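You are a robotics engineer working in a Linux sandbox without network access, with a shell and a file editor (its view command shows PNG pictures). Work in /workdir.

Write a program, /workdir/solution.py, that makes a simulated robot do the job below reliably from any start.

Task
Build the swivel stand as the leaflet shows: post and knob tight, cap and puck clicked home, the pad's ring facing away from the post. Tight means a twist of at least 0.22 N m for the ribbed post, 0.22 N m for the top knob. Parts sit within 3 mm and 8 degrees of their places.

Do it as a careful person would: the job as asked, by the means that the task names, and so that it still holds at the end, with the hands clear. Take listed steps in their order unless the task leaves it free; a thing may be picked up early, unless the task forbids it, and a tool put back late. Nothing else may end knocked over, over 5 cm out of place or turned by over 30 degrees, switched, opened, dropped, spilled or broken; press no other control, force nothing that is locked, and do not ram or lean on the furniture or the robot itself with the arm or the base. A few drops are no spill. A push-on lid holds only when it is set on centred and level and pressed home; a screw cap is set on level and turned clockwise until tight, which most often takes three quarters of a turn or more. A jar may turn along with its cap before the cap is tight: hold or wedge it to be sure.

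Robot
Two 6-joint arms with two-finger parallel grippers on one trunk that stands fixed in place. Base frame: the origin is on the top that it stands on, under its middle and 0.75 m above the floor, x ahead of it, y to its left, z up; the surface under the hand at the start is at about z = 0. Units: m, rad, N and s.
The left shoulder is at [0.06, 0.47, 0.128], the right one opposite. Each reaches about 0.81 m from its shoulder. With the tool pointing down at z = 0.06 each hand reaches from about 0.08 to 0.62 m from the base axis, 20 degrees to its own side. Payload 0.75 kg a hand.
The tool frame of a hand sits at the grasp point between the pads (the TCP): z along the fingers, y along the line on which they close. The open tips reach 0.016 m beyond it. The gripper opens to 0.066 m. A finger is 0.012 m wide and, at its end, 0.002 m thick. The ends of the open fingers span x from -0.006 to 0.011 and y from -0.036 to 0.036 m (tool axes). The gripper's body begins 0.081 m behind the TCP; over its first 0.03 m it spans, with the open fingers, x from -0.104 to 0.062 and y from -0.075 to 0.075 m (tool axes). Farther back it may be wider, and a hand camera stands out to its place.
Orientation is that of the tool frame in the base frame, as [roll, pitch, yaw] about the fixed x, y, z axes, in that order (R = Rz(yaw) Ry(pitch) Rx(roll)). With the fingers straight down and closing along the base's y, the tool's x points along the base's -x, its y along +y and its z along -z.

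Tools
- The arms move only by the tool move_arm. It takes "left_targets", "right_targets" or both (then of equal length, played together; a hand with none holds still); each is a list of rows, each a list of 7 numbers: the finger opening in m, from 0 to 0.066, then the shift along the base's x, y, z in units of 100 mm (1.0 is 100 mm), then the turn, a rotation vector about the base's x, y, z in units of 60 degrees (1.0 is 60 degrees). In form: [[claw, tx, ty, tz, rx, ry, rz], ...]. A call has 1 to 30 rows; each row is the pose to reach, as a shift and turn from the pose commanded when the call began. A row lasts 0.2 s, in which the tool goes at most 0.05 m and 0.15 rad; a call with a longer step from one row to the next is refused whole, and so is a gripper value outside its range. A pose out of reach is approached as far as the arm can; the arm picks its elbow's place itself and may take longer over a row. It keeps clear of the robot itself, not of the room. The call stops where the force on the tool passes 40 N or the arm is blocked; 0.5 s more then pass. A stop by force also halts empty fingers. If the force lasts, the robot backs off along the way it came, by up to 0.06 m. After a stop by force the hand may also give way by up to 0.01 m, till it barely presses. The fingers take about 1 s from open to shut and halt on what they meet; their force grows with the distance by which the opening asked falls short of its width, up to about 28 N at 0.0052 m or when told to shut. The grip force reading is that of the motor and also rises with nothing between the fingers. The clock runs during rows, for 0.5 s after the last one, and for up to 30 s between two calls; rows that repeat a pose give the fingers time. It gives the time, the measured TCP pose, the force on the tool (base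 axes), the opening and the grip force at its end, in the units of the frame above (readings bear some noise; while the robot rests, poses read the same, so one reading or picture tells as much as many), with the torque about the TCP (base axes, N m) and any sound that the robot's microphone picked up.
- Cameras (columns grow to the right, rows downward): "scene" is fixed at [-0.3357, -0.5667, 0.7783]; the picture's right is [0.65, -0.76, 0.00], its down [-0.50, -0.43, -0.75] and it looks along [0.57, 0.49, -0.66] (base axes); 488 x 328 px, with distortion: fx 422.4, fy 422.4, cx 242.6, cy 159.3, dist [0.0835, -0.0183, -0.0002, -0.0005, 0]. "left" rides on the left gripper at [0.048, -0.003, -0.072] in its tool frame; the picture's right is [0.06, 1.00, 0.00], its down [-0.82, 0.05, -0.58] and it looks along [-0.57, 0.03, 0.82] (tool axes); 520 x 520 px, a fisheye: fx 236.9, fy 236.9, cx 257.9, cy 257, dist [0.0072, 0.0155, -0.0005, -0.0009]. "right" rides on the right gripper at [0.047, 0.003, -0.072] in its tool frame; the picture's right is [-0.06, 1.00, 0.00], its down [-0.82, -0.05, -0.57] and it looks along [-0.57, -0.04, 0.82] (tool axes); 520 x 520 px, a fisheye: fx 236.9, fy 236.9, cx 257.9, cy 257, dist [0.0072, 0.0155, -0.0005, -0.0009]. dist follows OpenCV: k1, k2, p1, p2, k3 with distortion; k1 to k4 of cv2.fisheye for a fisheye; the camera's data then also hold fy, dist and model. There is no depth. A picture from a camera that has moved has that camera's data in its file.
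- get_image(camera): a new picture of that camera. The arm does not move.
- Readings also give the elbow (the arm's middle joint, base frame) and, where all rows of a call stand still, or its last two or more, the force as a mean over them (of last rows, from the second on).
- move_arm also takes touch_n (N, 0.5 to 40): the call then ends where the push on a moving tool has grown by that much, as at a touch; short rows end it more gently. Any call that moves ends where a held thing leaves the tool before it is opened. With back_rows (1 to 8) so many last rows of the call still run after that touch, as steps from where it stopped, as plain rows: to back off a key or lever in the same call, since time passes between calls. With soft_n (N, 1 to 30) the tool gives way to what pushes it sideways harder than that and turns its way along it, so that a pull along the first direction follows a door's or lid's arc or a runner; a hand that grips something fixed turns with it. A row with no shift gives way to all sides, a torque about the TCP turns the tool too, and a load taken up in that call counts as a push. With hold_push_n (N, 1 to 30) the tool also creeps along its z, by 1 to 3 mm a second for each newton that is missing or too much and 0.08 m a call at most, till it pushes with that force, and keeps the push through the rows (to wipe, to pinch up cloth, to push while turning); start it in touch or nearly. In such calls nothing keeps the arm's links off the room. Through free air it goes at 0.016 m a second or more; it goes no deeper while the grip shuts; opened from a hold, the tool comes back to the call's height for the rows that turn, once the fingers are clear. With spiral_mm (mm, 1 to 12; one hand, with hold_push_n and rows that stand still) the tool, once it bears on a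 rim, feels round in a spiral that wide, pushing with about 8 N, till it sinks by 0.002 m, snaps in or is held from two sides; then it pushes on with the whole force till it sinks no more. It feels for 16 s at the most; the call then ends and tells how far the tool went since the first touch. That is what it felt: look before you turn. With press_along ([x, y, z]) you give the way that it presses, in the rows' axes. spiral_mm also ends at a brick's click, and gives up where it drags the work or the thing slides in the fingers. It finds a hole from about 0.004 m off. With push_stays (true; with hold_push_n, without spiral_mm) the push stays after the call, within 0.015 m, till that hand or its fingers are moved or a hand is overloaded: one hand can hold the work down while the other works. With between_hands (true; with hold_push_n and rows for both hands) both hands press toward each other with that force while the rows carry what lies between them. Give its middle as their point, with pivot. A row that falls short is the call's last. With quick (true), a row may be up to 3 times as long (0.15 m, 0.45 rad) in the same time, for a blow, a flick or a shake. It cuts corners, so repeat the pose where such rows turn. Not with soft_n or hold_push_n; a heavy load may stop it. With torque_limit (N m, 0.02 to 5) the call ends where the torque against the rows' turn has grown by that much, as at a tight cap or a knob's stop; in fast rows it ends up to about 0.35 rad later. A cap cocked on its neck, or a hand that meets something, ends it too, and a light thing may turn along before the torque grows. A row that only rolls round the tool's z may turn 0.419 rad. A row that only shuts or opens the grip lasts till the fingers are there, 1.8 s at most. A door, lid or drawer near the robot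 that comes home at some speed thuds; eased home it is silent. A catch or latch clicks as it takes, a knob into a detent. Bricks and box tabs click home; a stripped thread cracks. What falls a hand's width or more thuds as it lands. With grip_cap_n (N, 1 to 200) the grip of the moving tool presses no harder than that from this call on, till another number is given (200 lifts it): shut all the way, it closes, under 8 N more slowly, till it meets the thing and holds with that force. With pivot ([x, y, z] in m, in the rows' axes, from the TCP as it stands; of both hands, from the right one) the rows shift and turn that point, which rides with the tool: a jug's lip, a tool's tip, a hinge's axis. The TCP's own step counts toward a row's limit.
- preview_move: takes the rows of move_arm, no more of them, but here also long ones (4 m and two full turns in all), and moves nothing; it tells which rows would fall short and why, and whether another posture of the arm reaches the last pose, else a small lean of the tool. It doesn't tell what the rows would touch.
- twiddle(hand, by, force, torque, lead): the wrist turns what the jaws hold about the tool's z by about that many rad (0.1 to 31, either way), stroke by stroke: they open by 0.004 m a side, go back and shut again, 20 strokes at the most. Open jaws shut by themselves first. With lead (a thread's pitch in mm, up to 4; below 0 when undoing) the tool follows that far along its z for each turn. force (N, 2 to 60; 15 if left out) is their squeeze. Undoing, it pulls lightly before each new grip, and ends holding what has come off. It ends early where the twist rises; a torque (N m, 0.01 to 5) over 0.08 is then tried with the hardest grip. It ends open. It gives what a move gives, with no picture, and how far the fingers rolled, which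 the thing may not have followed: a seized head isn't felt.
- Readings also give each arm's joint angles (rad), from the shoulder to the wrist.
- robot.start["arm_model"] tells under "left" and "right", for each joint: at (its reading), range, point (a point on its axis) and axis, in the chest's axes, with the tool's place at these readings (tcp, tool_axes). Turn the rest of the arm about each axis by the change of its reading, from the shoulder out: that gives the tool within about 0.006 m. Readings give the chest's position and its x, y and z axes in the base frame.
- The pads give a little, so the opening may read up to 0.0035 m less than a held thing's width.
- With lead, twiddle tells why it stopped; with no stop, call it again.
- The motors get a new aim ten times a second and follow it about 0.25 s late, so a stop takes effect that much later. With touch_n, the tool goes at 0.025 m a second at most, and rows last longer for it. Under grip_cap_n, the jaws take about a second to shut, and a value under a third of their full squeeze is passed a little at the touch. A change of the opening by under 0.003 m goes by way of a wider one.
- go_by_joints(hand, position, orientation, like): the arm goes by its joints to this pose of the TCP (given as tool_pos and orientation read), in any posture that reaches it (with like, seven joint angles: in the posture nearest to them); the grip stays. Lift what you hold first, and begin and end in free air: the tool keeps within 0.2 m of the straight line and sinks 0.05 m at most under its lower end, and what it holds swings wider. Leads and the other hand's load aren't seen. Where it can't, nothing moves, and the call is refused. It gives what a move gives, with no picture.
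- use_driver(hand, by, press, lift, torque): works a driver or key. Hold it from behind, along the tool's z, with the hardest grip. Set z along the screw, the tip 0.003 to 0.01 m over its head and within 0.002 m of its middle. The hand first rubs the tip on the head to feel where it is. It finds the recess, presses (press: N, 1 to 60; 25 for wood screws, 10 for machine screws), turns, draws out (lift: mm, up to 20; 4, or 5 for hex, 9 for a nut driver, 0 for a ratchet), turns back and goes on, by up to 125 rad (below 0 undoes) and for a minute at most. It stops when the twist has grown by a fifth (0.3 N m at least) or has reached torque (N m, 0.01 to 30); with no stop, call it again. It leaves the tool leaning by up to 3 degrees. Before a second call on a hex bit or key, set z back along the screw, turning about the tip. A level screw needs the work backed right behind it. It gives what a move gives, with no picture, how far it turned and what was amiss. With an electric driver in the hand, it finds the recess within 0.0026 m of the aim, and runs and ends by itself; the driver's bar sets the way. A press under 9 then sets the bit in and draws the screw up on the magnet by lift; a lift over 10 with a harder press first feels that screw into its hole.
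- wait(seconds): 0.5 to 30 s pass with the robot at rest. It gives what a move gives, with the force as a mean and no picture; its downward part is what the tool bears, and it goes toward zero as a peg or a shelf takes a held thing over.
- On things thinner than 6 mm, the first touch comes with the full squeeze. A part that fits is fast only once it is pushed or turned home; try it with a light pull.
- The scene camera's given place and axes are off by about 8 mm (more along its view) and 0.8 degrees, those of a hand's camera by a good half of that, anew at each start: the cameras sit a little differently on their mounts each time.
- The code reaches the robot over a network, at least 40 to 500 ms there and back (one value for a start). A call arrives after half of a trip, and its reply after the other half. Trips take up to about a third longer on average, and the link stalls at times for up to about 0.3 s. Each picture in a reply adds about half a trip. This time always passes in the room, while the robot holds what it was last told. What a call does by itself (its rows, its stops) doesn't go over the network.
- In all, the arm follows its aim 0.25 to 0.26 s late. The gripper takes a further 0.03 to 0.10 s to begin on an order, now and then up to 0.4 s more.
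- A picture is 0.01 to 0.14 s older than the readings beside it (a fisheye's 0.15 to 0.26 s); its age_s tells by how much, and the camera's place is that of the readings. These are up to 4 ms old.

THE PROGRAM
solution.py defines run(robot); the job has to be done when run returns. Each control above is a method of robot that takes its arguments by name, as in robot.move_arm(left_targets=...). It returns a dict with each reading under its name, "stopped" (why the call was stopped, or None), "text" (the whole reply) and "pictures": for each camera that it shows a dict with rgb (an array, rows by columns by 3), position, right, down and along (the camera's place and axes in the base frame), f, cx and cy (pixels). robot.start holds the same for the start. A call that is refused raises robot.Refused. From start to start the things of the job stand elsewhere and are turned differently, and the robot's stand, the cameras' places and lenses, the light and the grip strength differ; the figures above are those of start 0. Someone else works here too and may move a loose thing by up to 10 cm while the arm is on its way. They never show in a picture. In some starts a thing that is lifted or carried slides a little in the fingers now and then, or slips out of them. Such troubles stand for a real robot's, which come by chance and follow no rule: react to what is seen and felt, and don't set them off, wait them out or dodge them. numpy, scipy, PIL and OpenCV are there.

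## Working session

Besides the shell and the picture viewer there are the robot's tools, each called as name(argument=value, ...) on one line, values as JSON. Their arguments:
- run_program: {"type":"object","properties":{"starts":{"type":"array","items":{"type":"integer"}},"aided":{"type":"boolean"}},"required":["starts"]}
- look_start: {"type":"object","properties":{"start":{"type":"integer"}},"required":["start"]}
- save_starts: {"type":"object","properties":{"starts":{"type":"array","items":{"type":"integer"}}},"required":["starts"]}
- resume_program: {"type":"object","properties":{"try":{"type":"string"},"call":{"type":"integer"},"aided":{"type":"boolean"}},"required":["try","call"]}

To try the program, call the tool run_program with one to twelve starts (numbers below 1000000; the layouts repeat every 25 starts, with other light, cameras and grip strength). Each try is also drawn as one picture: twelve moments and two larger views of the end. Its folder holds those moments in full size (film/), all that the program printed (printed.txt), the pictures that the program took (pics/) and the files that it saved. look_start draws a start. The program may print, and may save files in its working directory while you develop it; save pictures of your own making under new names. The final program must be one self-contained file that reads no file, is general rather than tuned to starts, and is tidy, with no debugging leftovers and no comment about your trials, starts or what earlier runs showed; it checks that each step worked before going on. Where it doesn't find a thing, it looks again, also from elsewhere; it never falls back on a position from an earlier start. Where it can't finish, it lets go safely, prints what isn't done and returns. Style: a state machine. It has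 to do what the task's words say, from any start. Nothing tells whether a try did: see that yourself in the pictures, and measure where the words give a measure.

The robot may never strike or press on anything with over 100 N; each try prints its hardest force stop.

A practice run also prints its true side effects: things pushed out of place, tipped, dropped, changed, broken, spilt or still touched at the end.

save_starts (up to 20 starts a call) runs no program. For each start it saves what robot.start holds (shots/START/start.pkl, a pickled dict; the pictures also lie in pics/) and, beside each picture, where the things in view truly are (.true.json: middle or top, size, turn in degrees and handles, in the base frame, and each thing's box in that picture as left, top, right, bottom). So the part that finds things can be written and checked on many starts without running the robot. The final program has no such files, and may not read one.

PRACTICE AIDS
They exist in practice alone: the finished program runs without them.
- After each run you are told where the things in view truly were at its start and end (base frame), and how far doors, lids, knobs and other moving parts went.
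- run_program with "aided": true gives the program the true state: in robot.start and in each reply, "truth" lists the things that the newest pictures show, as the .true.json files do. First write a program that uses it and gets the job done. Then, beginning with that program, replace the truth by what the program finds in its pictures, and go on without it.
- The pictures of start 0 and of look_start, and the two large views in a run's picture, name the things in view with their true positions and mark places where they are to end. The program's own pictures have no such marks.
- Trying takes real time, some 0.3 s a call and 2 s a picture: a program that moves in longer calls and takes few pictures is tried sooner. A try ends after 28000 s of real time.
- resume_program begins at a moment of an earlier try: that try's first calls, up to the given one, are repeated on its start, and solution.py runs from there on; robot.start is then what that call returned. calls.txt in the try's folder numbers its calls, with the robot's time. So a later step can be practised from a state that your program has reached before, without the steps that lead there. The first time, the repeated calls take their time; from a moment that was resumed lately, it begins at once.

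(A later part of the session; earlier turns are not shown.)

```bash
cd /workdir && cat src/f_find.py; cat src/b_shapes.py
```

```text
# ---------------------------------------------------------------- finding parts on the table

CELL = 2 * MM
# The turns (degrees) at which a kind's footprint is sought, and further ones that give the same footprint.
FOOTPRINT_TURNS = {"collar": range(0, 360, 10), "link": range(0, 180, 6), "socket": range(0, 180, 30),
                   "holder": range(0, 180, 6), "leaflet": range(-20, 21, 2)}
ALIASES = {"plate": range(0, 90, 15), "stand": range(0, 360, 15), "link": (0, 180), "holder": (0, 180),
           "socket": (0, 45, 90, 135)}
WHITE_TO_TABLE = 1.25
TALL = ("cradle", "socket", "post")


def hidden_by(bodies, photo):
    """Which pixels of the photo the bodies cover."""
    camera, size = photo.camera, photo.free.shape[0]
    pixels = np.indices((size // 2, size // 2))[::-1].reshape(2, -1).T * 2 + 0.5
    depth = cast(bodies, camera[:3, 3], photo.lens.rays(pixels) @ camera[:3, :3].T)[0]
    covered = np.isfinite(depth).astype(np.uint8).reshape(size // 2, -1)
    return cv2.dilate(cv2.resize(covered, (size, size), interpolation=cv2.INTER_NEAREST), np.ones((5, 5), np.uint8))


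def attitudes(body):
    """The turns that a body may have besides the one that its footprint tells."""
    aliases = ALIASES.get("stand" if len(body.solids) > len(SHAPES[body.kind]) else body.kind, (0,))
    rests = [(0, 0)] + (TOPPLED.get(body.kind, []) if body.dropped else [])
    return [rz(yaw * DEG) @ ry(tilt * DEG) @ rz(spin * DEG) for tilt, spin in rests
            for yaw in (range(0, 360, 30) if tilt % 180 else aliases)]


def footprint(solids, T):
    """A template that rewards clutter under the thing and bare table round it."""
    half = int(abs(apply(T, corners(solids))[:, :2]).max() / CELL) + 6
    grid = (np.indices((2 * half + 1,) * 2).reshape(2, -1).T - half) * CELL
    depth = cast([Body("", solids, T)], 20 * UP, unit(np.c_[grid, np.full(len(grid), -20.0)]))[0]
    inside = np.isfinite(depth).reshape(2 * half + 1, -1).astype(np.float32)
    near, far = (cv2.dilate(inside, cv2.getStructuringElement(cv2.MORPH_ELLIPSE, (n, n))) for n in (3, 11))
    return (inside / inside.sum() - (far - near) / (far - near).sum()) / 2


def dimmest(body, bodies, photos):
    """The least brightness in the photos of a disc's top, against that of the table round it."""
    ring, ratios = np.array([rz(a * DEG)[:, 0] for a in range(0, 360, 15)]), [1.0]
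    top, beside = apply(body.T, (6 * ring + 12 * UP) * MM), apply(body.T, 32 * MM * ring)
    for photo in photos:
        eye, levels = photo.camera[:3, 3], []
        for points in (top, beside):
            pixels = photo.lens.project(apply(inverse(photo.camera), points))
            plain = (photo.shows(pixels) & (cast(bodies, eye, unit(points - eye))[0] > norm(points - eye) - 0.01)
                     & ((sample(photo.clutter, pixels) > 0.5) == (points is top)))
            levels += [np.median(sample(photo.colour, pixels)[plain, 2])] if plain.mean() > 0.5 else []
        if len(levels) == 2 and unit(eye - body.T[:3, 3])[2] > 0.3:
            ratios.append(levels[0] / levels[1] / WHITE_TO_TABLE)
    return min(ratios)


def ring_is_in_front(pad, photos):
    """Whether the pad's ring is on the face where it is taken to be; near and square views count most."""
    middle, circle = 76 * MM * UP, np.array([ry(a * DEG)[:, 0] for a in range(0, 360, 15)])
    spots, votes = middle + np.arange(8, 32)[:, None, None] * MM * circle, 0
    for photo in photos:
        eye = apply(inverse(pad.T), photo.camera[:3, 3]) - middle
        pixels = photo.lens.project(apply(inverse(photo.camera) @ pad.T, spots))
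        levels = sample(photo.colour, pixels)[..., 0]
        ring_shows = np.median(levels.max(0)) > 1.4 * np.median(levels)
        weight = (eye[1] / (eye @ eye)) ** 2 * photo.shows(pixels).mean() ** 8
        votes += weight if ring_shows == (eye[1] < 0) else -weight
    return votes > 0


def hole_is_below(body, photos):
    """Whether the part's underside is the end that it is taken to be; near and square views count most."""
    spots, votes = np.mgrid[-6:6.1:0.5, -6:6.1:0.5, :1].T[0] * MM, 0
    for photo in photos:
        eye = apply(inverse(body.T), photo.camera[:3, 3])
        end = body.corners[:, 2].max() if eye[2] > 0 else 0
        pixels = photo.lens.project(apply(inverse(photo.camera) @ body.T, spots + end * UP))
        levels = sample(photo.colour, pixels).sum(2)
        width = 0.5 * (levels.min(1) < 0.55 * np.percentile(levels, 80)).sum()
        weight = (eye[2] / (eye @ eye)) ** 2 * photo.shows(pixels).all()
        note("      hole", "top" if end else "foot", width, weight)  # DEV
        votes += weight if (width > HOLE_WIDTHS[body.kind]) == (eye[2] < 0) else -weight
    return votes >= 0


class Search:
    """Looks for parts in what some photos show besides the bodies already known."""

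    def __init__(self, known, photos):
        self.known, self.photos = known, photos
        self.trials = []  # DEV
        self.cameras = {photo: photo.camera for photo in photos}
        self.open = {photo: photo.free & ~hidden_by(known, photo) for photo in photos}
        self.low, self.high = self.occupancy(5 * MM), self.occupancy(18 * MM)

    def occupancy(self, height):
        """A plan of the table at that height: 1 for clutter, -1 for none and 0 where no photo tells."""
        grid = np.stack(np.meshgrid(*map(np.arange, TABLE_LOW, TABLE_HIGH, (CELL, CELL)), [height], indexing="ij"), -1)[:, :, 0]
        total = weights = 0
        for photo, camera in self.cameras.items():
            points = apply(inverse(camera), grid)
            pixels = photo.lens.project(points)
            weight = sample(self.open[photo], pixels, cv2.INTER_NEAREST) * np.minimum(camera[2, 3] / norm(points), 0.85) ** 4
            total, weights = total + weight * sample(photo.clutter, pixels), weights + weight
        sure = np.clip((total / (weights + 1e-9) - 0.55) / 0.25, -1, 1)
        return (sure * np.minimum(1, weights / 0.08) * on_free_table(grid)).astype(np.float32)

    def guesses(self, body, count):
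        """The places and turns at which the clutter looks most like the body's footprint."""
        kind, solids = body.kind, body.solids
        plan, yaws = self.high if kind in TALL else self.low, np.array(FOOTPRINT_TURNS.get(kind, (0,))) * DEG
        matches = np.array([cv2.filter2D(plan, -1, footprint(solids, on_table(solids, rz(yaw))),
                                         borderType=cv2.BORDER_CONSTANT) for yaw in yaws])
        best = matches.max(0)
        for _ in range(count):
            row, column = np.unravel_index(best.argmax(), best.shape)
            if best[row, column] < 0.35:
                return
            yield np.r_[TABLE_LOW + CELL * np.array([row, column]), 0], yaws[matches[:, row, column].argmax()]
            cv2.circle(best, (int(column), int(row)), 10, 0, -1)

    def best_photos(self, body, count=4):
        def merit(photo):
            sight = apply(inverse(self.cameras[photo]), body.T[:3, 3] + [[0, 0, 0.01], [0.012, 0, 0], [-0.006, 0.01, 0], [-0.006, -0.01, 0]])
            return sample(self.open[photo], photo.lens.project(sight), cv2.INTER_NEAREST).mean() ** 2 / norm(sight[0])
        return [photo for photo in sorted(self.photos, key=merit, reverse=True)[:count] if merit(photo) > 0]

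    def fit(self, body):
        """Slide and turn the body onto the edges near it; gives how well it then explains the photos."""
        photos, prior = self.best_photos(body), np.diag(spread(6, 15) ** 2)
        bodies = [body] + [other for other in self.known if norm(other.T[:2, 3] - body.T[:2, 3]) < 0.25]
        for reach in (12, 6, 3, 2) if body.dropped else (6, 3, 2):
            views = {photo: find_edges(photo, [body], bodies, reach) for photo in photos}
            for _ in range(3):
                terms = [edges[body].normal_equations(self.cameras[photo], body.T, reach / 2) for photo, edges in views.items()]
                H, g = sum((t[0] for t in terms), np.zeros((6, 6))), sum((t[1] for t in terms), np.zeros(6))
                body.local = nudged(body.local, -np.linalg.solve(np.eye(6) + prior @ H, prior @ g))
        outline = np.mean([agreement({photo: views[photo]}, [body], 1.5, 0) for photo in photos] or 0)
        paint = np.mean([self.likeness(body, photo) for photo in photos] or 0)
        body.detail = outline, paint  # DEV
        return (outline + paint) / 2

    def likeness(self, body, photo):
        """How well (0 to 1) the colours on and round the body suit its paints."""
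        camera = self.cameras[photo]
        outline = photo.lens.project(apply(inverse(camera) @ body.T, body.corners))
        low, high = (np.clip(a, 0, len(photo.free) - 1).astype(int) for a in (outline.min(0) - 7, outline.max(0) + 7))
        window = np.s_[low[1]:high[1] + 1, low[0]:high[0] + 1]
        pixels = np.mgrid[window][::-1].transpose(1, 2, 0)
        paint = cast([body], camera[:3, 3], photo.lens.rays(pixels.reshape(-1, 2)) @ camera[:3, :3].T)[1].reshape(pixels.shape[:2])
        red, green, blue = cv2.split(photo.colour[window])
        clutter, usable = photo.clutter[window], self.open[photo][window] > 0
        near, far = (cv2.dilate((paint > 0).astype(np.uint8), np.ones((n, n), np.uint8)) > 0 for n in (3, 11))
        dark, reddish = np.clip((0.95 - red) / 0.2, 0, 1), np.clip(red / (green + 0.01) - 1.8, 0, 1)
        bright = np.clip((red - 0.6) / 0.3, 0, 1) * clutter * (1 - reddish)
        white = np.exp(-0.5 * ((blue - 1.13) / 0.14) ** 2)
        looks = {DARK: dark, DARK_SIDE: dark, WHITE: bright * (0.4 + 0.6 * white), STEEL: bright * (1 - 0.3 * white),
                 RED: reddish, CREAM: bright, CREAM_SIDE: bright}
        suits = np.select([paint == kind for kind in looks], list(looks.values()), -1)
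        on, beside = usable & (suits >= 0), usable & far & ~near
        return suits[on].sum() / (on.sum() + 1) * (1 - clutter[beside].sum() / (beside.sum() + 1))

    def best_fit(self, body, place, yaw):
        """The score and pose of the body's best attitude about a place. Between attitudes that look alike, the
        way up that it last had decides. A dropped body is tried again where the best one has got to."""
        fits = []
        for _ in range(1 + body.dropped):
            for R in attitudes(body):
                trial = replace(body, local=shifted(on_table(body.solids, rz(yaw) @ R), place))
                fits.append((self.fit(trial) + 0.005 * trial.T[:3, 2] @ body.T[:3, 2], trial.T))
                self.trials.append((fits[-1][0], trial))  # DEV
            score, T = max(fits, key=lambda fit: fit[0])
            place = place_of(body.solids, T)
        return score, T

    def find(self, wanted, least):
        """A pose for as many of the wanted bodies as can be made out with at least that score."""
        spots, fits = [], {}
        for kind, sought in {body.kind: body for body in wanted}.items():
            for place, yaw in self.guesses(sought, len(wanted) + 3):
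                score, T = self.best_fit(sought, place, yaw)
                spot = next((k for k, p in enumerate(spots) if norm(p - T[:2, 3]) < 0.02), len(spots))
                spots[spot:spot + 1] = spots[spot:spot + 1] or [T[:2, 3]]
                if score > fits.get((kind, spot), (least,))[0]:
                    fits[kind, spot] = score, T
        scores = np.array([[fits.get((body.kind, k), (0,))[0] for k in range(len(spots))] for body in wanted])
        self.fits = fits  # DEV
        note("   search", [(wanted[i].kind, round(float(scores[i, k]), 2)) for i, k in zip(*linear_sum_assignment(-scores))])  # DEV
        return {i: fits[wanted[i].kind, k][1] for i, k in zip(*linear_sum_assignment(-scores)) if scores[i, k] > 0}


# ---------------------------------------------------------------- shapes of the parts

TABLE, DARK, DARK_SIDE, WHITE, WHITE_SIDE, STEEL, STEEL_SIDE, RED, RED_SIDE, CREAM, CREAM_SIDE = range(11)
# Colours relative to that of the table top.
COLOURS = np.array([[0.85, 0.85, 0.85], [0.45, 0.32, 0.27], [0.15, 0.13, 0.12], [1.9, 1.35, 1.1],
                    [1.0, 0.75, 0.6], [1.25, 0.89, 0.74], [0.7, 0.65, 0.62], [1.4, 0.25, 0.2],
                    [0.7, 0.15, 0.13], [1.6, 1.1, 0.85], [1.2, 0.85, 0.7]])
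OCTAGON = np.array([[1, 0], [0, 1], [0.70711, 0.70711], [0.70711, -0.70711]])


@dataclass(eq=False)
class Solid:
    """A rounded rectangle (a circle if half equals corner) drawn out along z, maybe with a hole."""
    half: np.ndarray
    corner: float
    low: float
    high: float
    paint: int
    frame: np.ndarray
    hole: "Solid" = None
    outlines: str = "top foot sides"

    def moved(self, T):
        return replace(self, frame=T @ self.frame, hole=self.hole and self.hole.moved(T))

    def span(self, origin, rays):
        """Where rays (own frame) enter and leave, and whether they enter by an end face."""
        rays = np.where(abs(rays) < 1e-9, 1e-9, rays)
        a, b = (self.low - origin[2]) / rays[:, 2], (self.high - origin[2]) / rays[:, 2]
        if self.half.max() <= self.corner:
            square = rays[:, 0] ** 2 + rays[:, 1] ** 2
            middle = -(rays[:, :2] @ origin[:2]) / square
            under = middle ** 2 - (origin[:2] @ origin[:2] - self.corner ** 2) / square
            chord = np.sign(under) * np.sqrt(abs(under))
            near, far = middle - chord, middle + chord
        else:
            reach = abs(OCTAGON) @ (self.half - self.corner) + self.corner
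            speed = rays[:, :2] @ OCTAGON.T + 1e-12
            middle, chord = -(OCTAGON @ origin[:2]) / speed, reach / abs(speed)
            near, far = (middle - chord).max(1), (middle + chord).min(1)
        ends = np.minimum(a, b)
        return np.maximum(near, ends), np.minimum(far, np.maximum(a, b)), ends > near

    def cast(self, origin, rays):
        """Depth (inf for a miss) and paint of the first surface that each ray meets."""
        near, far, on_end = self.span(origin, rays)
        if self.hole:
            enter, leave, _ = self.hole.span(origin, rays)
            inside = (enter <= near + 1e-7) & (leave > near)
            on_floor = origin[2] + leave * rays[:, 2] < self.hole.low + 1e-6
            near, on_end = np.where(inside, leave + 1e-7, near), np.where(inside, on_floor, on_end)
        return np.where((near < far) & (near > 0), near, np.inf), np.where(on_end, self.paint, self.paint + 1)

    def distance(self, points):
        """Distance of points (own frame) from the surface, below zero inside."""
        d = abs(points[:, :2]) - (self.half - self.corner)
        side = norm(np.maximum(d, 0)) + np.minimum(d.max(1), 0) - self.corner
        end = np.maximum(self.low - points[:, 2], points[:, 2] - self.high)
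        return np.hypot(np.maximum(side, 0), np.maximum(end, 0)) + np.minimum(np.maximum(side, end), 0)

    def rim(self, step):
        """Points round the outline as (corner x, corner y, angle of the normal)."""
        if self.half.max() <= self.corner:
            count = int(np.clip(2 * np.pi * self.corner / step, 12, 110))
            return np.c_[np.zeros((count, 2)), np.arange(count) * 2 * np.pi / count]
        rows = []
        for k, (x, y) in enumerate(((1, 0), (0, 1), (-1, 0), (0, -1))):
            count = int(np.clip(2 * self.half[1 - k % 2] / step, 3, 30))
            rows += [(x or t, y or t, k * np.pi / 2) for t in (2 * np.arange(count) + 1) / count - 1]
        return np.array(rows)

    def marks(self, eye, step):
        """Points on the outlines seen from eye, as rim() plus (share of the height, is upright)."""
        rim, rows = self.rim(step), [np.zeros((0, 5))]
        for name, level in (("foot", 0.0), ("top", 1.0)):
            if name in self.outlines:
                rows.append(np.c_[rim, np.full(len(rim), level), np.zeros(len(rim))])
        if "sides" in self.outlines:
            signs = np.array([[1, 1], [-1, 1], [-1, -1], [1, -1]])
            towards = signs * (self.half - self.corner) - eye[:2]
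            ahead = np.arctan2(-eye[1], -eye[0])
            bearing = wrap(np.arctan2(towards[:, 1], towards[:, 0]) - ahead)
            spread = np.arcsin(np.minimum(1, self.corner / norm(towards)))
            count = int(np.clip((self.high - self.low) * norm(eye[:2]) / norm(eye) / step, 1, 16))
            for side in (1, -1):
                k = np.argmax(side * bearing + spread)
                angle = ahead + bearing[k] + side * (spread[k] + np.pi / 2)
                rows.append(np.array([(*signs[k], angle, (i + 0.5) / count, 1) for i in range(count)]))
        return np.vstack(rows)

    def points(self, marks):
        """Places and tangents of marks in the part's frame."""
        c, s = np.cos(marks[:, 2]), np.sin(marks[:, 2])
        places = np.c_[marks[:, :2] * (self.half - self.corner) + self.corner * np.c_[c, s],
                       self.low + marks[:, 3] * (self.high - self.low)]
        tangents = np.where(marks[:, 4:] > 0, UP, np.c_[-s, c, 0 * c])
        return apply(self.frame, places), tangents @ self.frame[:3, :3].T


def box(half, corner, low, high, paint, at=(0, 0), yaw=0, hole=None, outlines="top foot sides", frame=None):
    """A solid from sizes in mm and degrees; hole is (half, corner, floor)."""
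    frame = pose((at[0] * MM, at[1] * MM, 0), rz(yaw * DEG)) if frame is None else frame
    if hole:
        hole = box(*hole, high, paint, frame=frame, outlines="top foot" if hole[2] <= 0 else "top")
    return Solid(np.array(half) * MM, corner * MM, low * MM, high * MM, paint, frame, hole, outlines)


def disc(radius, low, high, paint, bore=None, floor=None, **more):
    hole = bore and ((bore, bore), bore, low if floor is None else floor)
    return box((radius, radius), radius, low, high, paint, hole=hole, **more)


def corners(solids):
    return np.vstack([apply(s.frame, list(itertools.product(*np.c_[-s.half, s.half], (s.low, s.high))))
                      for s in solids])


def on_table(solids, R):
    """The pose in which a thing, turned by R, rests on the table with its middle over the origin."""
    boxes = corners(solids).reshape(-1, 8, 3) @ R.T
    middle = np.average(boxes.mean(1), axis=0, weights=[s.half.prod() * (s.high - s.low) for s in solids])
    return pose(-np.r_[middle[:2], min(0, boxes[..., 2].min())], R)


def place_of(solids, T):
    """The point of the table under the middle of a thing at the pose T."""
    return (T - on_table(solids, T[:3, :3]))[:3, 3] * [1, 1, 0]


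POCKETS = [38.2 * rz(a * DEG)[:2, 0] for a in (45, 135, 225, 315)]
ROUND_PIN, SQUARE_PIN, LINK_PIN = np.array([36.0, 42.0]), np.array([44.3, -36.0]), np.array([-89.3, 0.0])
SHAPES = {
    "plate": [disc(65.9, 0, 4.2, DARK), disc(61.5, 4.2, 7.6, DARK, outlines="top"),
              disc(10.7, 7.6, 44.8, DARK), disc(3.2, 44.8, 59.4, STEEL)]
             + [disc(16.3, 7.6, 10.8, DARK, bore=15.1, at=at, outlines="top") for at in POCKETS],
    "slug": [disc(13.65, 0.2, 13, STEEL)],
    "cover": [disc(65.4, 0, 19.6, DARK), disc(20.0, 24, 33.8, DARK, bore=11.5, outlines="top")],
    "trim": [disc(21.0, 0.5, 7.2, STEEL, bore=11.4)],
    "post": [disc(19.4, 0, 39.5, DARK), disc(8.8, 39.5, 71.6, STEEL), disc(3.3, 71.6, 85.4, STEEL)],
    "glide": [disc(19.5, 0.2, 7.25, WHITE, bore=9.35)],
    "collar": [disc(23.8, 0, 17.25, DARK, bore=9.35), disc(4.0, 9.1, 21.8, STEEL, at=ROUND_PIN),
               box((4.9, 4.9), 0.5, 9.1, 24, STEEL, at=SQUARE_PIN), disc(2.7, 24, 32.5, STEEL, at=SQUARE_PIN)]
              + [disc(10.9, 0, 9.1, DARK, at=at) for at in (ROUND_PIN, SQUARE_PIN)]
              + [box((17, 7.9), 0, 0, 9.1, DARK, at=0.65 * at, yaw=np.arctan2(at[1], at[0]) / DEG)
                 for at in (ROUND_PIN, SQUARE_PIN)],
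    "knob": [disc(19.0, 0, 17.3, DARK), disc(12.15, 17, 19.75, STEEL, outlines="top")],
    "cradle": [disc(17.85, 16.9, 25.2, DARK, bore=14.0, floor=21.5), disc(10.5, 0, 16.9, DARK)],
    "link": [box((10.7, 10.6), 7.8, 0, 15.3, DARK, hole=((5.15, 5.15), 0, 0)),
             box((44.5, 8.65), 1, 0.4, 15.1, DARK, at=(-54.8, 0)),
             box((4.5, 4.4), 0.5, 15.1, 26, STEEL, at=LINK_PIN)],
    "puck": [disc(13.9, 0, 11.3, WHITE)],
    "cap": [disc(8.8, 0, 10.1, RED)],
    "socket": [box((15.9, 9.95), 3.3, 0, 35.75, DARK, hole=((6.85, 4.9), 0, 14))],
    "pad": [box((42.2, 50.4), 9.5, -3.75, 3.75, DARK, frame=pose((0, 0, 0.0722), rx(np.pi / 2))),
            disc(23.3, 3.7, 3.9, WHITE, bore=19.4, frame=pose((0, 0, 0.076), rx(np.pi / 2)), outlines="top"),
            box((4.9, 3.1), 0, 10, 22, DARK), box((3.3, 1.2), 0, 0.4, 10, DARK)],
    "holder": [box((49.5, 21.5), 0, 0, 3, CREAM), box((32, 8.5), 0, 3, 27, CREAM, outlines="")],
    "leaflet": [box((94, 210), 0, 0, 3, CREAM),
                box((2, 210), 0, 0, 303, CREAM, frame=pose((-0.09, 0, 0), ry(28.5 * DEG)), outlines="")],
}
# How a dropped part may come to lie: tilted about y after a turn about z, in degrees.
TOPPLED = {"slug": [(90, 0)], "puck": [(90, 0)], "post": [(90, 0)], "cap": [(90, 0)], "socket": [(90, 0), (90, 90)],
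           "knob": [(88, 0), (180, 0)], "cradle": [(66, 0), (180, 0)]}
# Parts whose ends have the same outline; only the underside has a hole that is wider than this (mm, along y).
HOLE_WIDTHS = {"cap": 3.2, "socket": 8.2}
```

```bash
cd /workdir && cp tmp/sol_drop.py solution.py
```

```text
(no output)
```

run_program(starts=[133,134,135,136,137,138,139,140,141,142,143,144], aided=true)

```text
start 133: the program ran to its end; ended at 852 s after 543 calls; force stops 0; side effects: none; picture: runs/029_start133/film.png
truly, at the start (base frame, m): round base plate middle [0.35, 0.058, 0.03], turned 113.0 degrees; steel slug middle [0.073, 0.246, 0.007], turned -16.0 degrees; steel slug middle [0.56, 0.247, 0.007], turned 147.0 degrees; steel slug middle [0.283, 0.185, 0.007], turned 175.0 degrees; steel slug middle [0.228, 0.231, 0.007], turned -142.0 degrees; base cover middle [0.332, 0.353, 0.017], turned -94.0 degrees; silver trim ring middle [0.506, 0.365, 0.004], turned 18.0 degrees; white glide ring middle [0.146, -0.325, 0.004], turned 42.0 degrees; white glide ring middle [0.222, -0.06, 0.004], turned -67.0 degrees; two armed collar middle [0.172, 0.134, 0.017], turned 176.0 degrees; pinned link middle [0.208, -0.195, 0.014], turned -121.0 degrees; pad socket middle [0.399, -0.23, 0.018], turned 179.0 degrees; ring marked pad middle [0.405, -0.343, 0.069], turned -90.0 degrees; watch cradle middle [0.326, -0.254, 0.013], turned -99.0 degrees; ribbed post middle [0.341, 0.22, 0.043], turned -110.0 degrees; top knob middle [0.164, 0.035, 0.01], turned 110.0 degrees
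truly, at the end (base frame, m): round base plate middle [0.207, -0.011, 0.03], turned 103.0 degrees; base cover middle [0.207, -0.012, 0.022], turned -142.0 degrees; silver trim ring middle [0.207, -0.011, 0.043], turned -39.0 degrees; white glide ring middle [0.146, -0.325, 0.004], turned 42.0 degrees; white glide ring middle [0.207, -0.012, 0.091], turned -49.0 degrees; two armed collar middle [0.228, -0.013, 0.125], turned -16.0 degrees; pinned link middle [0.208, -0.195, 0.014], turned -121.0 degrees; pad socket middle [0.399, -0.23, 0.018], turned 179.0 degrees; ring marked pad middle [0.405, -0.343, 0.069], turned -90.0 degrees; watch cradle middle [0.326, -0.254, 0.013], turned -99.0 degrees; ribbed post middle [0.207, -0.011, 0.09], turned -152.0 degrees; top knob middle [0.117, -0.191, 0.01], turned 109.0 degrees; red pin cap middle [0.338, -0.074, 0.006], turned -153.0 degrees; white watch puck middle [0.389, -0.094, 0.006], turned 138.0 degrees; spare link middle [0.32, -0.785, 0.008], turned 4.0 degrees; lead hank middle [0.461, -0.78, 0.011], turned -5.0 degrees
The collar can't be found.
next collar sounds  setbacks 4 min 24

start 134: the program ran to its end; ended at 806 s after 497 calls; force stops 0; side effects: none; picture: runs/029_start134/film.png
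truly, at the start (base frame, m): round base plate middle [0.299, 0.051, 0.03], turned -96.0 degrees; steel slug middle [0.057, 0.088, 0.007], turned 131.0 degrees; steel slug middle [0.171, 0.026, 0.007], turned -15.0 degrees; steel slug middle [0.123, 0.12, 0.007], turned -2.0 degrees; steel slug middle [0.447, 0.11, 0.007], turned -143.0 degrees; base cover middle [0.175, 0.309, 0.017], turned -18.0 degrees; silver trim ring middle [0.353, 0.193, 0.004], turned 37.0 degrees; white glide ring middle [0.196, -0.082, 0.004], turned 118.0 degrees; white glide ring middle [0.226, -0.178, 0.004], turned -16.0 degrees; two armed collar middle [0.543, -0.257, 0.017], turned 19.0 degrees; pinned link middle [0.365, -0.477, 0.014], turned 75.0 degrees; pad socket middle [0.399, -0.225, 0.018], turned 179.0 degrees; ring marked pad middle [0.405, -0.343, 0.069], turned -90.0 degrees; watch cradle middle [0.388, -0.104, 0.013], turned 142.0 degrees; ribbed post middle [0.34, 0.406, 0.043], turned 175.0 degrees; top knob middle [0.079, -0.14, 0.01], turned 165.0 degrees
truly, at the end (base frame, m): round base plate middle [0.205, -0.004, 0.03], turned -107.0 degrees; base cover middle [0.205, -0.004, 0.022], turned -91.0 degrees; silver trim ring middle [0.205, -0.003, 0.043], turned -1.0 degrees; white glide ring middle [0.252, -0.299, 0.004], turned 92.0 degrees; two armed collar middle [0.226, -0.001, 0.125], turned -1.0 degrees; pinned link middle [0.365, -0.477, 0.014], turned 75.0 degrees; pad socket middle [0.399, -0.225, 0.018], turned 179.0 degrees; ring marked pad middle [0.405, -0.343, 0.069], turned -90.0 degrees; watch cradle middle [0.388, -0.104, 0.013], turned 142.0 degrees; ribbed post middle [0.205, -0.004, 0.09], turned 94.0 degrees; top knob middle [0.079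, -0.14, 0.01], turned 165.0 degrees; red pin cap middle [0.312, -0.063, 0.006], turned 29.0 degrees; white watch puck middle [0.41, 0.039, 0.006], turned -170.0 degrees; spare link middle [0.32, -0.785, 0.008], turned 4.0 degrees; lead hank middle [0.461, -0.78, 0.011], turned -5.0 degrees
The collar can't be found.
next collar sounds  setbacks 3 min 21

start 135: the program ran to its end; ended at 3884 s after 1637 calls; force stops 0; side effects: none; picture: runs/029_start135/film.png
truly, at the start (base frame, m): round base plate middle [0.303, 0.052, 0.03], turned -91.0 degrees; steel slug middle [0.122, 0.08, 0.007], turned -12.0 degrees; steel slug middle [0.378, 0.201, 0.007], turned 10.0 degrees; steel slug middle [0.263, -0.098, 0.007], turned 64.0 degrees; steel slug middle [0.419, 0.001, 0.007], turned 24.0 degrees; base cover middle [0.132, 0.266, 0.017], turned 175.0 degrees; silver trim ring middle [0.288, 0.204, 0.004], turned -109.0 degrees; white glide ring middle [0.185, 0.044, 0.004], turned 0.0 degrees; white glide ring middle [0.127, -0.3, 0.004], turned 6.0 degrees; two armed collar middle [0.133, -0.111, 0.017], turned -21.0 degrees; pinned link middle [0.224, -0.449, 0.014], turned 36.0 degrees; pad socket middle [0.458, -0.235, 0.018], turned -42.0 degrees; ring marked pad middle [0.405, -0.343, 0.069], turned -90.0 degrees; watch cradle middle [0.332, -0.497, 0.013], turned -100.0 degrees; ribbed post middle [0.392, 0.382, 0.043], turned -72.0 degrees; top knob middle [0.261, -0.286, 0.01], turned 29.0 degrees
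truly, at the end (base frame, m): 
The post can't be found.
enough slug 1
next slug 1 sounds  setbacks 40 min 80

start 136: the program ran to its end; ended at 292 s after 116 calls; force stops 0; side effects: none; picture: runs/029_start136/film.png
truly, at the start (base frame, m): round base plate middle [0.162, 0.007, 0.03], turned -172.0 degrees; steel slug middle [0.457, 0.139, 0.007], turned -125.0 degrees; steel slug middle [0.251, 0.137, 0.007], turned -76.0 degrees; steel slug middle [0.186, 0.224, 0.007], turned -69.0 degrees; steel slug middle [0.28, -0.056, 0.007], turned -45.0 degrees; base cover middle [0.347, 0.371, 0.017], turned 22.0 degrees; silver trim ring middle [0.314, 0.229, 0.004], turned 136.0 degrees; white glide ring middle [0.511, -0.246, 0.004], turned -10.0 degrees; white glide ring middle [0.457, -0.021, 0.004], turned 146.0 degrees; two armed collar middle [0.334, -0.162, 0.017], turned -19.0 degrees; pinned link middle [0.253, -0.293, 0.014], turned -51.0 degrees; pad socket middle [0.345, -0.382, 0.018], turned 77.0 degrees; ring marked pad middle [0.405, -0.343, 0.069], turned -90.0 degrees; watch cradle middle [0.072, -0.287, 0.013], turned 91.0 degrees; ribbed post middle [0.383, 0.072, 0.043], turned -167.0 degrees; top knob middle [0.202, -0.13, 0.01], turned 80.0 degrees
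truly, at the end (base frame, m): round base plate middle [0.193, -0.004, 0.03], turned -166.0 degrees; steel slug middle [0.457, 0.139, 0.007], turned -125.0 degrees; steel slug middle [0.251, 0.137, 0.007], turned -76.0 degrees; steel slug middle [0.186, 0.224, 0.007], turned -69.0 degrees; steel slug middle [0.292, 0.018, 0.014], turned 70.0 degrees; base cover middle [0.347, 0.371, 0.017], turned 22.0 degrees; silver trim ring middle [0.314, 0.229, 0.004], turned 136.0 degrees; white glide ring middle [0.511, -0.246, 0.004], turned -10.0 degrees; white glide ring middle [0.457, -0.021, 0.004], turned 146.0 degrees; two armed collar middle [0.334, -0.162, 0.017], turned -19.0 degrees; pinned link middle [0.253, -0.293, 0.014], turned -51.0 degrees; pad socket middle [0.345, -0.382, 0.018], turned 77.0 degrees; ring marked pad middle [0.405, -0.343, 0.069], turned -90.0 degrees; watch cradle middle [0.072, -0.287, 0.013], turned 91.0 degrees; ribbed post middle [0.383, 0.072, 0.043], turned -167.0 degrees; top knob middle [0.202, -0.13, 0.01], turned 80.0 degrees
The slug can't be found.
next slug 1 sounds  setbacks 2 min 8

start 137: the program ran to its end; ended at 1466 s after 735 calls; force stops 0; side effects: none; picture: runs/029_start137/film.png
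truly, at the start (base frame, m): round base plate middle [0.363, -0.003, 0.03], turned 52.0 degrees; steel slug middle [0.318, 0.142, 0.007], turned -76.0 degrees; steel slug middle [0.158, 0.169, 0.007], turned 20.0 degrees; steel slug middle [0.118, 0.055, 0.007], turned 166.0 degrees; steel slug middle [0.438, 0.442, 0.007], turned 66.0 degrees; base cover middle [0.231, 0.386, 0.017], turned 161.0 degrees; silver trim ring middle [0.284, 0.254, 0.004], turned -49.0 degrees; white glide ring middle [0.197, 0.104, 0.004], turned -8.0 degrees; white glide ring middle [0.369, -0.147, 0.004], turned -57.0 degrees; two armed collar middle [0.164, -0.063, 0.017], turned 169.0 degrees; pinned link middle [0.165, -0.246, 0.014], turned 60.0 degrees; pad socket middle [0.32, -0.247, 0.018], turned 130.0 degrees; ring marked pad middle [0.405, -0.343, 0.069], turned -90.0 degrees; watch cradle middle [0.281, -0.353, 0.013], turned -119.0 degrees; ribbed post middle [0.384, 0.229, 0.043], turned 111.0 degrees; top knob middle [0.453, -0.136, 0.01], turned -172.0 degrees
truly, at the end (base frame, m): round base plate middle [0.213, -0.019, 0.03], turned 74.0 degrees; base cover middle [0.212, -0.019, 0.022], turned 100.0 degrees; silver trim ring middle [0.213, -0.019, 0.043], turned -78.0 degrees; white glide ring middle [0.213, -0.019, 0.091], turned -44.0 degrees; white glide ring middle [0.213, -0.019, 0.117], turned -26.0 degrees; two armed collar middle [0.228, -0.017, 0.112], turned -3.0 degrees; pinned link middle [0.165, -0.246, 0.014], turned 60.0 degrees; pad socket middle [0.348, -0.18, 0.018], turned 46.0 degrees; ring marked pad middle [0.405, -0.343, 0.069], turned -90.0 degrees; watch cradle middle [0.262, -0.265, 0.013], turned -131.0 degrees; ribbed post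 middle [0.213, -0.019, 0.09], turned 55.0 degrees; top knob middle [0.366, -0.301, 0.019], turned 107.0 degrees; red pin cap middle [0.417, -0.165, 0.006], turned 76.0 degrees; white watch puck middle [0.211, -0.357, 0.006], turned 131.0 degrees; spare link middle [0.32, -0.785, 0.008], turned 4.0 degrees; lead hank middle [0.461, -0.78, 0.011], turned -5.0 degrees
next knob sounds  setbacks 15 min 37

start 138: the program ran to its end; ended at 3778 s after 1836 calls; force stops 2, the hardest at 40 N; side effects: none; picture: runs/029_start138/film.png
truly, at the start (base frame, m): round base plate middle [0.256, 0.081, 0.03], turned 56.0 degrees; steel slug middle [0.264, 0.261, 0.007], turned -67.0 degrees; steel slug middle [0.325, -0.053, 0.007], turned -136.0 degrees; steel slug middle [0.37, 0.229, 0.007], turned -37.0 degrees; steel slug middle [0.41, -0.026, 0.007], turned -157.0 degrees; base cover middle [0.441, 0.434, 0.017], turned 118.0 degrees; silver trim ring middle [0.152, 0.305, 0.004], turned 84.0 degrees; white glide ring middle [0.494, -0.194, 0.004], turned 92.0 degrees; white glide ring middle [0.431, -0.143, 0.004], turned -99.0 degrees; two armed collar middle [0.309, -0.229, 0.017], turned 169.0 degrees; pinned link middle [0.584, -0.217, 0.014], turned 39.0 degrees; pad socket middle [0.514, -0.331, 0.018], turned -156.0 degrees; ring marked pad middle [0.405, -0.343, 0.069], turned -90.0 degrees; watch cradle middle [0.239, -0.364, 0.013], turned -35.0 degrees; ribbed post middle [0.082, 0.242, 0.043], turned 164.0 degrees; top knob middle [0.079, -0.121, 0.01], turned 4.0 degrees
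truly, at the end (base frame, m): round base plate middle [0.256, 0.081, 0.03], turned 56.0 degrees; steel slug middle [0.271, 0.373, 0.007], turned 119.0 degrees; steel slug middle [0.325, -0.053, 0.007], turned -136.0 degrees; steel slug middle [0.37, 0.229, 0.007], turned -37.0 degrees; steel slug middle [0.41, -0.026, 0.007], turned -157.0 degrees; base cover middle [0.441, 0.434, 0.017], turned 118.0 degrees; silver trim ring middle [0.152, 0.305, 0.004], turned 84.0 degrees; white glide ring middle [0.494, -0.194, 0.004], turned 92.0 degrees; white glide ring middle [0.431, -0.143, 0.004], turned -99.0 degrees; two armed collar middle [0.525, -0.469, 0.017], turned 120.0 degrees; pinned link middle [0.283, -0.442, 0.014], turned 141.0 degrees; pad socket middle [0.499, -0.296, 0.016], turned -16.0 degrees; ring marked pad middle [0.411, -0.343, 0.069], turned -90.0 degrees; watch cradle middle [0.198, -0.252, 0.015], turned -136.0 degrees; ribbed post middle [0.152, 0.173, 0.02], turned -162.0 degrees; top knob middle [0.341, -0.339, 0.01], turned 157.0 degrees
enough slug 1
next slug 1 sounds  setbacks 58 min 80

start 139: the program ran to its end; ended at 855 s after 524 calls; force stops 0; side effects: none; picture: runs/029_start139/film.png
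truly, at the start (base frame, m): round base plate middle [0.305, 0.037, 0.03], turned -90.0 degrees; steel slug middle [0.389, 0.172, 0.007], turned 34.0 degrees; steel slug middle [0.315, 0.218, 0.007], turned 129.0 degrees; steel slug middle [0.221, 0.171, 0.007], turned -101.0 degrees; steel slug middle [0.358, 0.297, 0.007], turned -167.0 degrees; base cover middle [0.253, 0.358, 0.017], turned -1.0 degrees; silver trim ring middle [0.427, 0.248, 0.004], turned -101.0 degrees; white glide ring middle [0.45, 0.065, 0.004], turned -18.0 degrees; white glide ring middle [0.193, 0.076, 0.004], turned 12.0 degrees; two armed collar middle [0.397, -0.134, 0.017], turned 41.0 degrees; pinned link middle [0.28, -0.24, 0.014], turned 111.0 degrees; pad socket middle [0.241, -0.112, 0.018], turned -154.0 degrees; ring marked pad middle [0.405, -0.343, 0.069], turned -90.0 degrees; watch cradle middle [0.453, -0.237, 0.013], turned 59.0 degrees; ribbed post middle [0.42, -0.001, 0.043], turned 50.0 degrees; top knob middle [0.506, -0.172, 0.01], turned 157.0 degrees
truly, at the end (base frame, m): round base plate middle [0.168, 0.014, 0.03], turned -106.0 degrees; base cover middle [0.168, 0.014, 0.022], turned -40.0 degrees; silver trim ring middle [0.167, 0.014, 0.043], turned -146.0 degrees; white glide ring middle [0.45, 0.065, 0.004], turned -18.0 degrees; white glide ring middle [0.168, 0.014, 0.091], turned 22.0 degrees; two armed collar middle [0.188, 0.018, 0.125], turned 1.0 degrees; pinned link middle [0.28, -0.24, 0.014], turned 111.0 degrees; pad socket middle [0.241, -0.112, 0.018], turned -154.0 degrees; ring marked pad middle [0.405, -0.343, 0.069], turned -90.0 degrees; watch cradle middle [0.453, -0.237, 0.013], turned 59.0 degrees; ribbed post middle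 [0.168, 0.014, 0.09], turned 7.0 degrees; top knob middle [0.506, -0.172, 0.01], turned 157.0 degrees; red pin cap middle [0.14, -0.162, 0.006], turned 51.0 degrees; white watch puck middle [0.111, -0.257, 0.006], turned 58.0 degrees; spare link middle [0.32, -0.785, 0.008], turned 4.0 degrees; lead hank middle [0.461, -0.78, 0.011], turned -5.0 degrees
The collar can't be found.
next collar sounds  setbacks 9 min 23

start 140: the program ran to its end; ended at 879 s after 535 calls; force stops 0; side effects: none; picture: runs/029_start140/film.png
truly, at the start (base frame, m): round base plate middle [0.322, -0.082, 0.03], turned 12.0 degrees; steel slug middle [0.415, 0.26, 0.007], turned 107.0 degrees; steel slug middle [0.389, 0.314, 0.007], turned 56.0 degrees; steel slug middle [0.248, 0.163, 0.007], turned 0.0 degrees; steel slug middle [0.283, 0.069, 0.007], turned -108.0 degrees; base cover middle [0.175, 0.329, 0.017], turned 110.0 degrees; silver trim ring middle [0.434, 0.103, 0.004], turned -6.0 degrees; white glide ring middle [0.177, 0.14, 0.004], turned -177.0 degrees; white glide ring middle [0.107, -0.1, 0.004], turned 69.0 degrees; two armed collar middle [0.113, -0.322, 0.017], turned 143.0 degrees; pinned link middle [0.376, -0.457, 0.014], turned 161.0 degrees; pad socket middle [0.114, -0.212, 0.018], turned 137.0 degrees; ring marked pad middle [0.405, -0.343, 0.069], turned -90.0 degrees; watch cradle middle [0.286, -0.371, 0.013], turned 144.0 degrees; ribbed post middle [0.339, 0.426, 0.043], turned 46.0 degrees; top knob middle [0.482, -0.234, 0.01], turned 98.0 degrees
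truly, at the end (base frame, m): round base plate middle [0.207, -0.011, 0.03], turned 29.0 degrees; base cover middle [0.207, -0.011, 0.022], turned 140.0 degrees; white glide ring middle [0.177, 0.14, 0.004], turned -177.0 degrees; white glide ring middle [0.207, -0.011, 0.091], turned 50.0 degrees; two armed collar middle [0.228, -0.01, 0.125], turned -4.0 degrees; pinned link middle [0.376, -0.457, 0.014], turned 161.0 degrees; pad socket middle [0.114, -0.212, 0.018], turned 137.0 degrees; ring marked pad middle [0.405, -0.343, 0.069], turned -90.0 degrees; watch cradle middle [0.286, -0.371, 0.013], turned 144.0 degrees; ribbed post middle [0.207, -0.011, 0.09], turned -50.0 degrees; top knob middle [0.482, -0.234, 0.01], turned 98.0 degrees; red pin cap middle [0.366, -0.186, 0.006], turned -174.0 degrees; white watch puck middle [0.258, -0.228, 0.006], turned 63.0 degrees; spare link middle [0.32, -0.785, 0.008], turned 4.0 degrees; lead hank middle [0.461, -0.78, 0.011], turned -5.0 degrees
The collar can't be found.
next collar sounds  setbacks 10 min 24

start 141: the program ran to its end; ended at 3979 s after 1518 calls; force stops 0; side effects: sw glide1 is still touched; picture: runs/029_start141/film.png
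truly, at the start (base frame, m): round base plate middle [0.3, 0.029, 0.03], turned -84.0 degrees; steel slug middle [0.528, 0.293, 0.007], turned 140.0 degrees; steel slug middle [0.059, 0.278, 0.007], turned -169.0 degrees; steel slug middle [0.353, 0.182, 0.007], turned 167.0 degrees; steel slug middle [0.201, 0.144, 0.007], turned 74.0 degrees; base cover middle [0.354, 0.35, 0.017], turned -50.0 degrees; silver trim ring middle [0.423, 0.043, 0.004], turned 154.0 degrees; white glide ring middle [0.2, -0.095, 0.004], turned -7.0 degrees; white glide ring middle [0.302, -0.295, 0.004], turned 42.0 degrees; two armed collar middle [0.304, -0.175, 0.017], turned -86.0 degrees; pinned link middle [0.163, -0.186, 0.014], turned -2.0 degrees; pad socket middle [0.086, -0.232, 0.018], turned 78.0 degrees; ring marked pad middle [0.405, -0.343, 0.069], turned -90.0 degrees; watch cradle middle [0.343, -0.429, 0.013], turned 50.0 degrees; ribbed post middle [0.136, 0.12, 0.043], turned 123.0 degrees; top knob middle [0.42, -0.107, 0.01], turned 129.0 degrees
truly, at the end (base frame, m): round base plate middle [0.3, 0.029, 0.03], turned -84.0 degrees; steel slug middle [0.536, 0.294, 0.007], turned 137.0 degrees; steel slug middle [0.059, 0.278, 0.007], turned -169.0 degrees; steel slug middle [0.329, 0.325, 0.007], turned -1.0 degrees; steel slug middle [0.201, 0.144, 0.007], turned 74.0 degrees; base cover middle [0.412, 0.354, 0.017], turned -42.0 degrees; silver trim ring middle [0.423, 0.043, 0.004], turned 154.0 degrees; white glide ring middle [0.2, -0.095, 0.004], turned -7.0 degrees; white glide ring middle [0.301, -0.295, 0.004], turned 42.0 degrees; two armed collar middle [0.304, -0.175, 0.017], turned -86.0 degrees; pinned link middle [0.163, -0.186, 0.014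], turned -2.0 degrees; pad socket middle [0.361, -0.106, 0.018], turned -123.0 degrees; ring marked pad middle [0.409, -0.343, 0.069], turned -92.0 degrees; watch cradle middle [0.491, -0.637, 0.015], turned -171.0 degrees; ribbed post middle [0.24, 0.558, 0.02], turned -84.0 degrees; top knob middle [0.318, -0.349, 0.01], turned -26.0 degrees
enough slug 1
next slug 1 sounds  setbacks 47 min 80

start 142: the program ran to its end; ended at 1006 s after 556 calls; force stops 0; side effects: none; picture: runs/029_start142/film.png
truly, at the start (base frame, m): round base plate middle [0.133, 0.045, 0.03], turned 92.0 degrees; steel slug middle [0.368, 0.051, 0.007], turned 154.0 degrees; steel slug middle [0.393, 0.186, 0.007], turned -78.0 degrees; steel slug middle [0.426, 0.238, 0.007], turned 16.0 degrees; steel slug middle [0.287, 0.197, 0.007], turned -15.0 degrees; base cover middle [0.253, 0.494, 0.017], turned -45.0 degrees; silver trim ring middle [0.373, -0.026, 0.004], turned 112.0 degrees; white glide ring middle [0.374, -0.236, 0.004], turned 101.0 degrees; white glide ring middle [0.526, -0.14, 0.004], turned 112.0 degrees; two armed collar middle [0.375, -0.126, 0.017], turned 14.0 degrees; pinned link middle [0.19, -0.163, 0.014], turned -115.0 degrees; pad socket middle [0.334, -0.333, 0.018], turned -131.0 degrees; ring marked pad middle [0.405, -0.343, 0.069], turned -90.0 degrees; watch cradle middle [0.251, -0.315, 0.013], turned 43.0 degrees; ribbed post middle [0.291, 0.294, 0.043], turned -91.0 degrees; top knob middle [0.243, 0.009, 0.01], turned 89.0 degrees
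truly, at the end (base frame, m): round base plate middle [0.198, -0.024, 0.03], turned 87.0 degrees; base cover middle [0.197, -0.024, 0.022], turned -134.0 degrees; white glide ring middle [0.198, -0.024, 0.091], turned 90.0 degrees; white glide ring middle [0.526, -0.14, 0.004], turned 112.0 degrees; two armed collar middle [0.218, -0.027, 0.125], turned -20.0 degrees; pinned link middle [0.145, 0.218, 0.014], turned 120.0 degrees; pad socket middle [0.334, -0.333, 0.018], turned -131.0 degrees; ring marked pad middle [0.405, -0.343, 0.069], turned -90.0 degrees; watch cradle middle [0.251, -0.315, 0.013], turned 43.0 degrees; ribbed post middle [0.198, -0.024, 0.09], turned -157.0 degrees; top knob middle [0.159, -0.23, 0.01], turned 97.0 degrees; red pin cap middle [0.286, -0.226, 0.006], turned 50.0 degrees; white watch puck middle [0.321, 0.107, 0.006], turned -45.0 degrees; spare link middle [0.32, -0.785, 0.008], turned 4.0 degrees; lead hank middle [0.461, -0.78, 0.011], turned -5.0 degrees; swivel stand leaflet middle [0.59, 0.139, 0.133], turned -86.0 degrees
The collar can't be found.
next collar sounds  setbacks 5 min 26

start 143: the program ran to its end; ended at 1446 s after 920 calls; force stops 0; side effects: none; picture: runs/029_start143/film.png
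truly, at the start (base frame, m): round base plate middle [0.206, 0.024, 0.03], turned 175.0 degrees; steel slug middle [0.31, 0.147, 0.007], turned -62.0 degrees; steel slug middle [0.375, 0.05, 0.007], turned 99.0 degrees; steel slug middle [0.09, 0.069, 0.007], turned 7.0 degrees; steel slug middle [0.436, 0.038, 0.007], turned -24.0 degrees; base cover middle [0.223, 0.397, 0.017], turned -40.0 degrees; silver trim ring middle [0.221, 0.252, 0.004], turned -77.0 degrees; white glide ring middle [0.385, -0.233, 0.004], turned 99.0 degrees; white glide ring middle [0.2, -0.316, 0.004], turned -120.0 degrees; two armed collar middle [0.299, -0.477, 0.017], turned -78.0 degrees; pinned link middle [0.565, -0.305, 0.014], turned 82.0 degrees; pad socket middle [0.268, -0.274, 0.018], turned 26.0 degrees; ring marked pad middle [0.405, -0.343, 0.069], turned -90.0 degrees; watch cradle middle [0.446, -0.15, 0.013], turned -108.0 degrees; ribbed post middle [0.284, 0.204, 0.043], turned -11.0 degrees; top knob middle [0.168, -0.116, 0.01], turned 84.0 degrees
truly, at the end (base frame, m): round base plate middle [0.235, -0.011, 0.03], turned 161.0 degrees; base cover middle [0.236, -0.012, 0.022], turned -106.0 degrees; silver trim ring middle [0.235, -0.012, 0.043], turned -115.0 degrees; two armed collar middle [0.251, -0.011, 0.112], turned -9.0 degrees; pinned link middle [0.228, -0.047, 0.121], turned -9.0 degrees; pad socket middle [0.268, -0.274, 0.018], turned 26.0 degrees; ring marked pad middle [0.405, -0.343, 0.069], turned -90.0 degrees; watch cradle middle [0.277, 0.024, 0.118], turned -102.0 degrees; ribbed post middle [0.235, -0.011, 0.09], turned 168.0 degrees; top knob middle [0.235, -0.011, 0.131], turned 51.0 degrees; red pin cap middle [0.32, -0.253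, 0.006], turned 14.0 degrees; white watch puck middle [0.404, -0.061, 0.006], turned -158.0 degrees; spare link middle [0.32, -0.785, 0.008], turned 4.0 degrees; lead hank middle [0.461, -0.78, 0.011], turned -5.0 degrees
The link can't be found.
next link sounds  setbacks 5 min 41

start 144: the program ran to its end; ended at 3819 s after 1759 calls; force stops 0; side effects: none; picture: runs/029_start144/film.png
truly, at the start (base frame, m): round base plate middle [0.294, -0.065, 0.03], turned -8.0 degrees; steel slug middle [0.118, 0.302, 0.007], turned 90.0 degrees; steel slug middle [0.31, 0.116, 0.007], turned -49.0 degrees; steel slug middle [0.384, 0.344, 0.007], turned 47.0 degrees; steel slug middle [0.169, 0.049, 0.007], turned 144.0 degrees; base cover middle [0.271, 0.362, 0.017], turned -6.0 degrees; silver trim ring middle [0.175, -0.07, 0.004], turned -175.0 degrees; white glide ring middle [0.253, 0.073, 0.004], turned -101.0 degrees; white glide ring middle [0.406, -0.204, 0.004], turned 69.0 degrees; two armed collar middle [0.242, -0.247, 0.017], turned -156.0 degrees; pinned link middle [0.112, -0.293, 0.014], turned 169.0 degrees; pad socket middle [0.369, -0.447, 0.018], turned -117.0 degrees; ring marked pad middle [0.405, -0.343, 0.069], turned -90.0 degrees; watch cradle middle [0.267, -0.37, 0.013], turned 22.0 degrees; ribbed post middle [0.321, 0.237, 0.043], turned 147.0 degrees; top knob middle [0.412, -0.101, 0.01], turned -152.0 degrees
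truly, at the end (base frame, m): round base plate middle [0.294, -0.065, 0.03], turned -8.0 degrees; steel slug middle [0.118, 0.302, 0.007], turned 90.0 degrees; steel slug middle [0.221, 0.599, 0.014], turned 157.0 degrees; steel slug middle [0.169, 0.049, 0.007], turned 144.0 degrees; base cover middle [0.319, 0.451, 0.017], turned 13.0 degrees; silver trim ring middle [0.175, -0.07, 0.004], turned -175.0 degrees; white glide ring middle [0.253, 0.073, 0.004], turned -101.0 degrees; white glide ring middle [0.33, -0.2, 0.004], turned 52.0 degrees; two armed collar middle [0.242, -0.247, 0.017], turned -156.0 degrees; pinned link middle [0.112, -0.293, 0.014], turned 169.0 degrees; pad socket middle [0.533, -0.466, 0.018], turned 91.0 degrees; ring marked pad middle [0.405, -0.343, 0.069], turned -90.0 degrees; watch cradle middle [0.64, -0.675, 0.015], turned 142.0 degrees; ribbed post middle [0.353, 0.178, 0.043], turned 172.0 degrees; top knob middle [0.299, -0.426, 0.01], turned -172.0 degrees; red pin cap middle [0.385, -0.145, 0.006], turned 45.0 degrees
The knob can't be found.
The slug can't be found.
enough slug 1
next slug 1 sounds  setbacks 53 min 80
```

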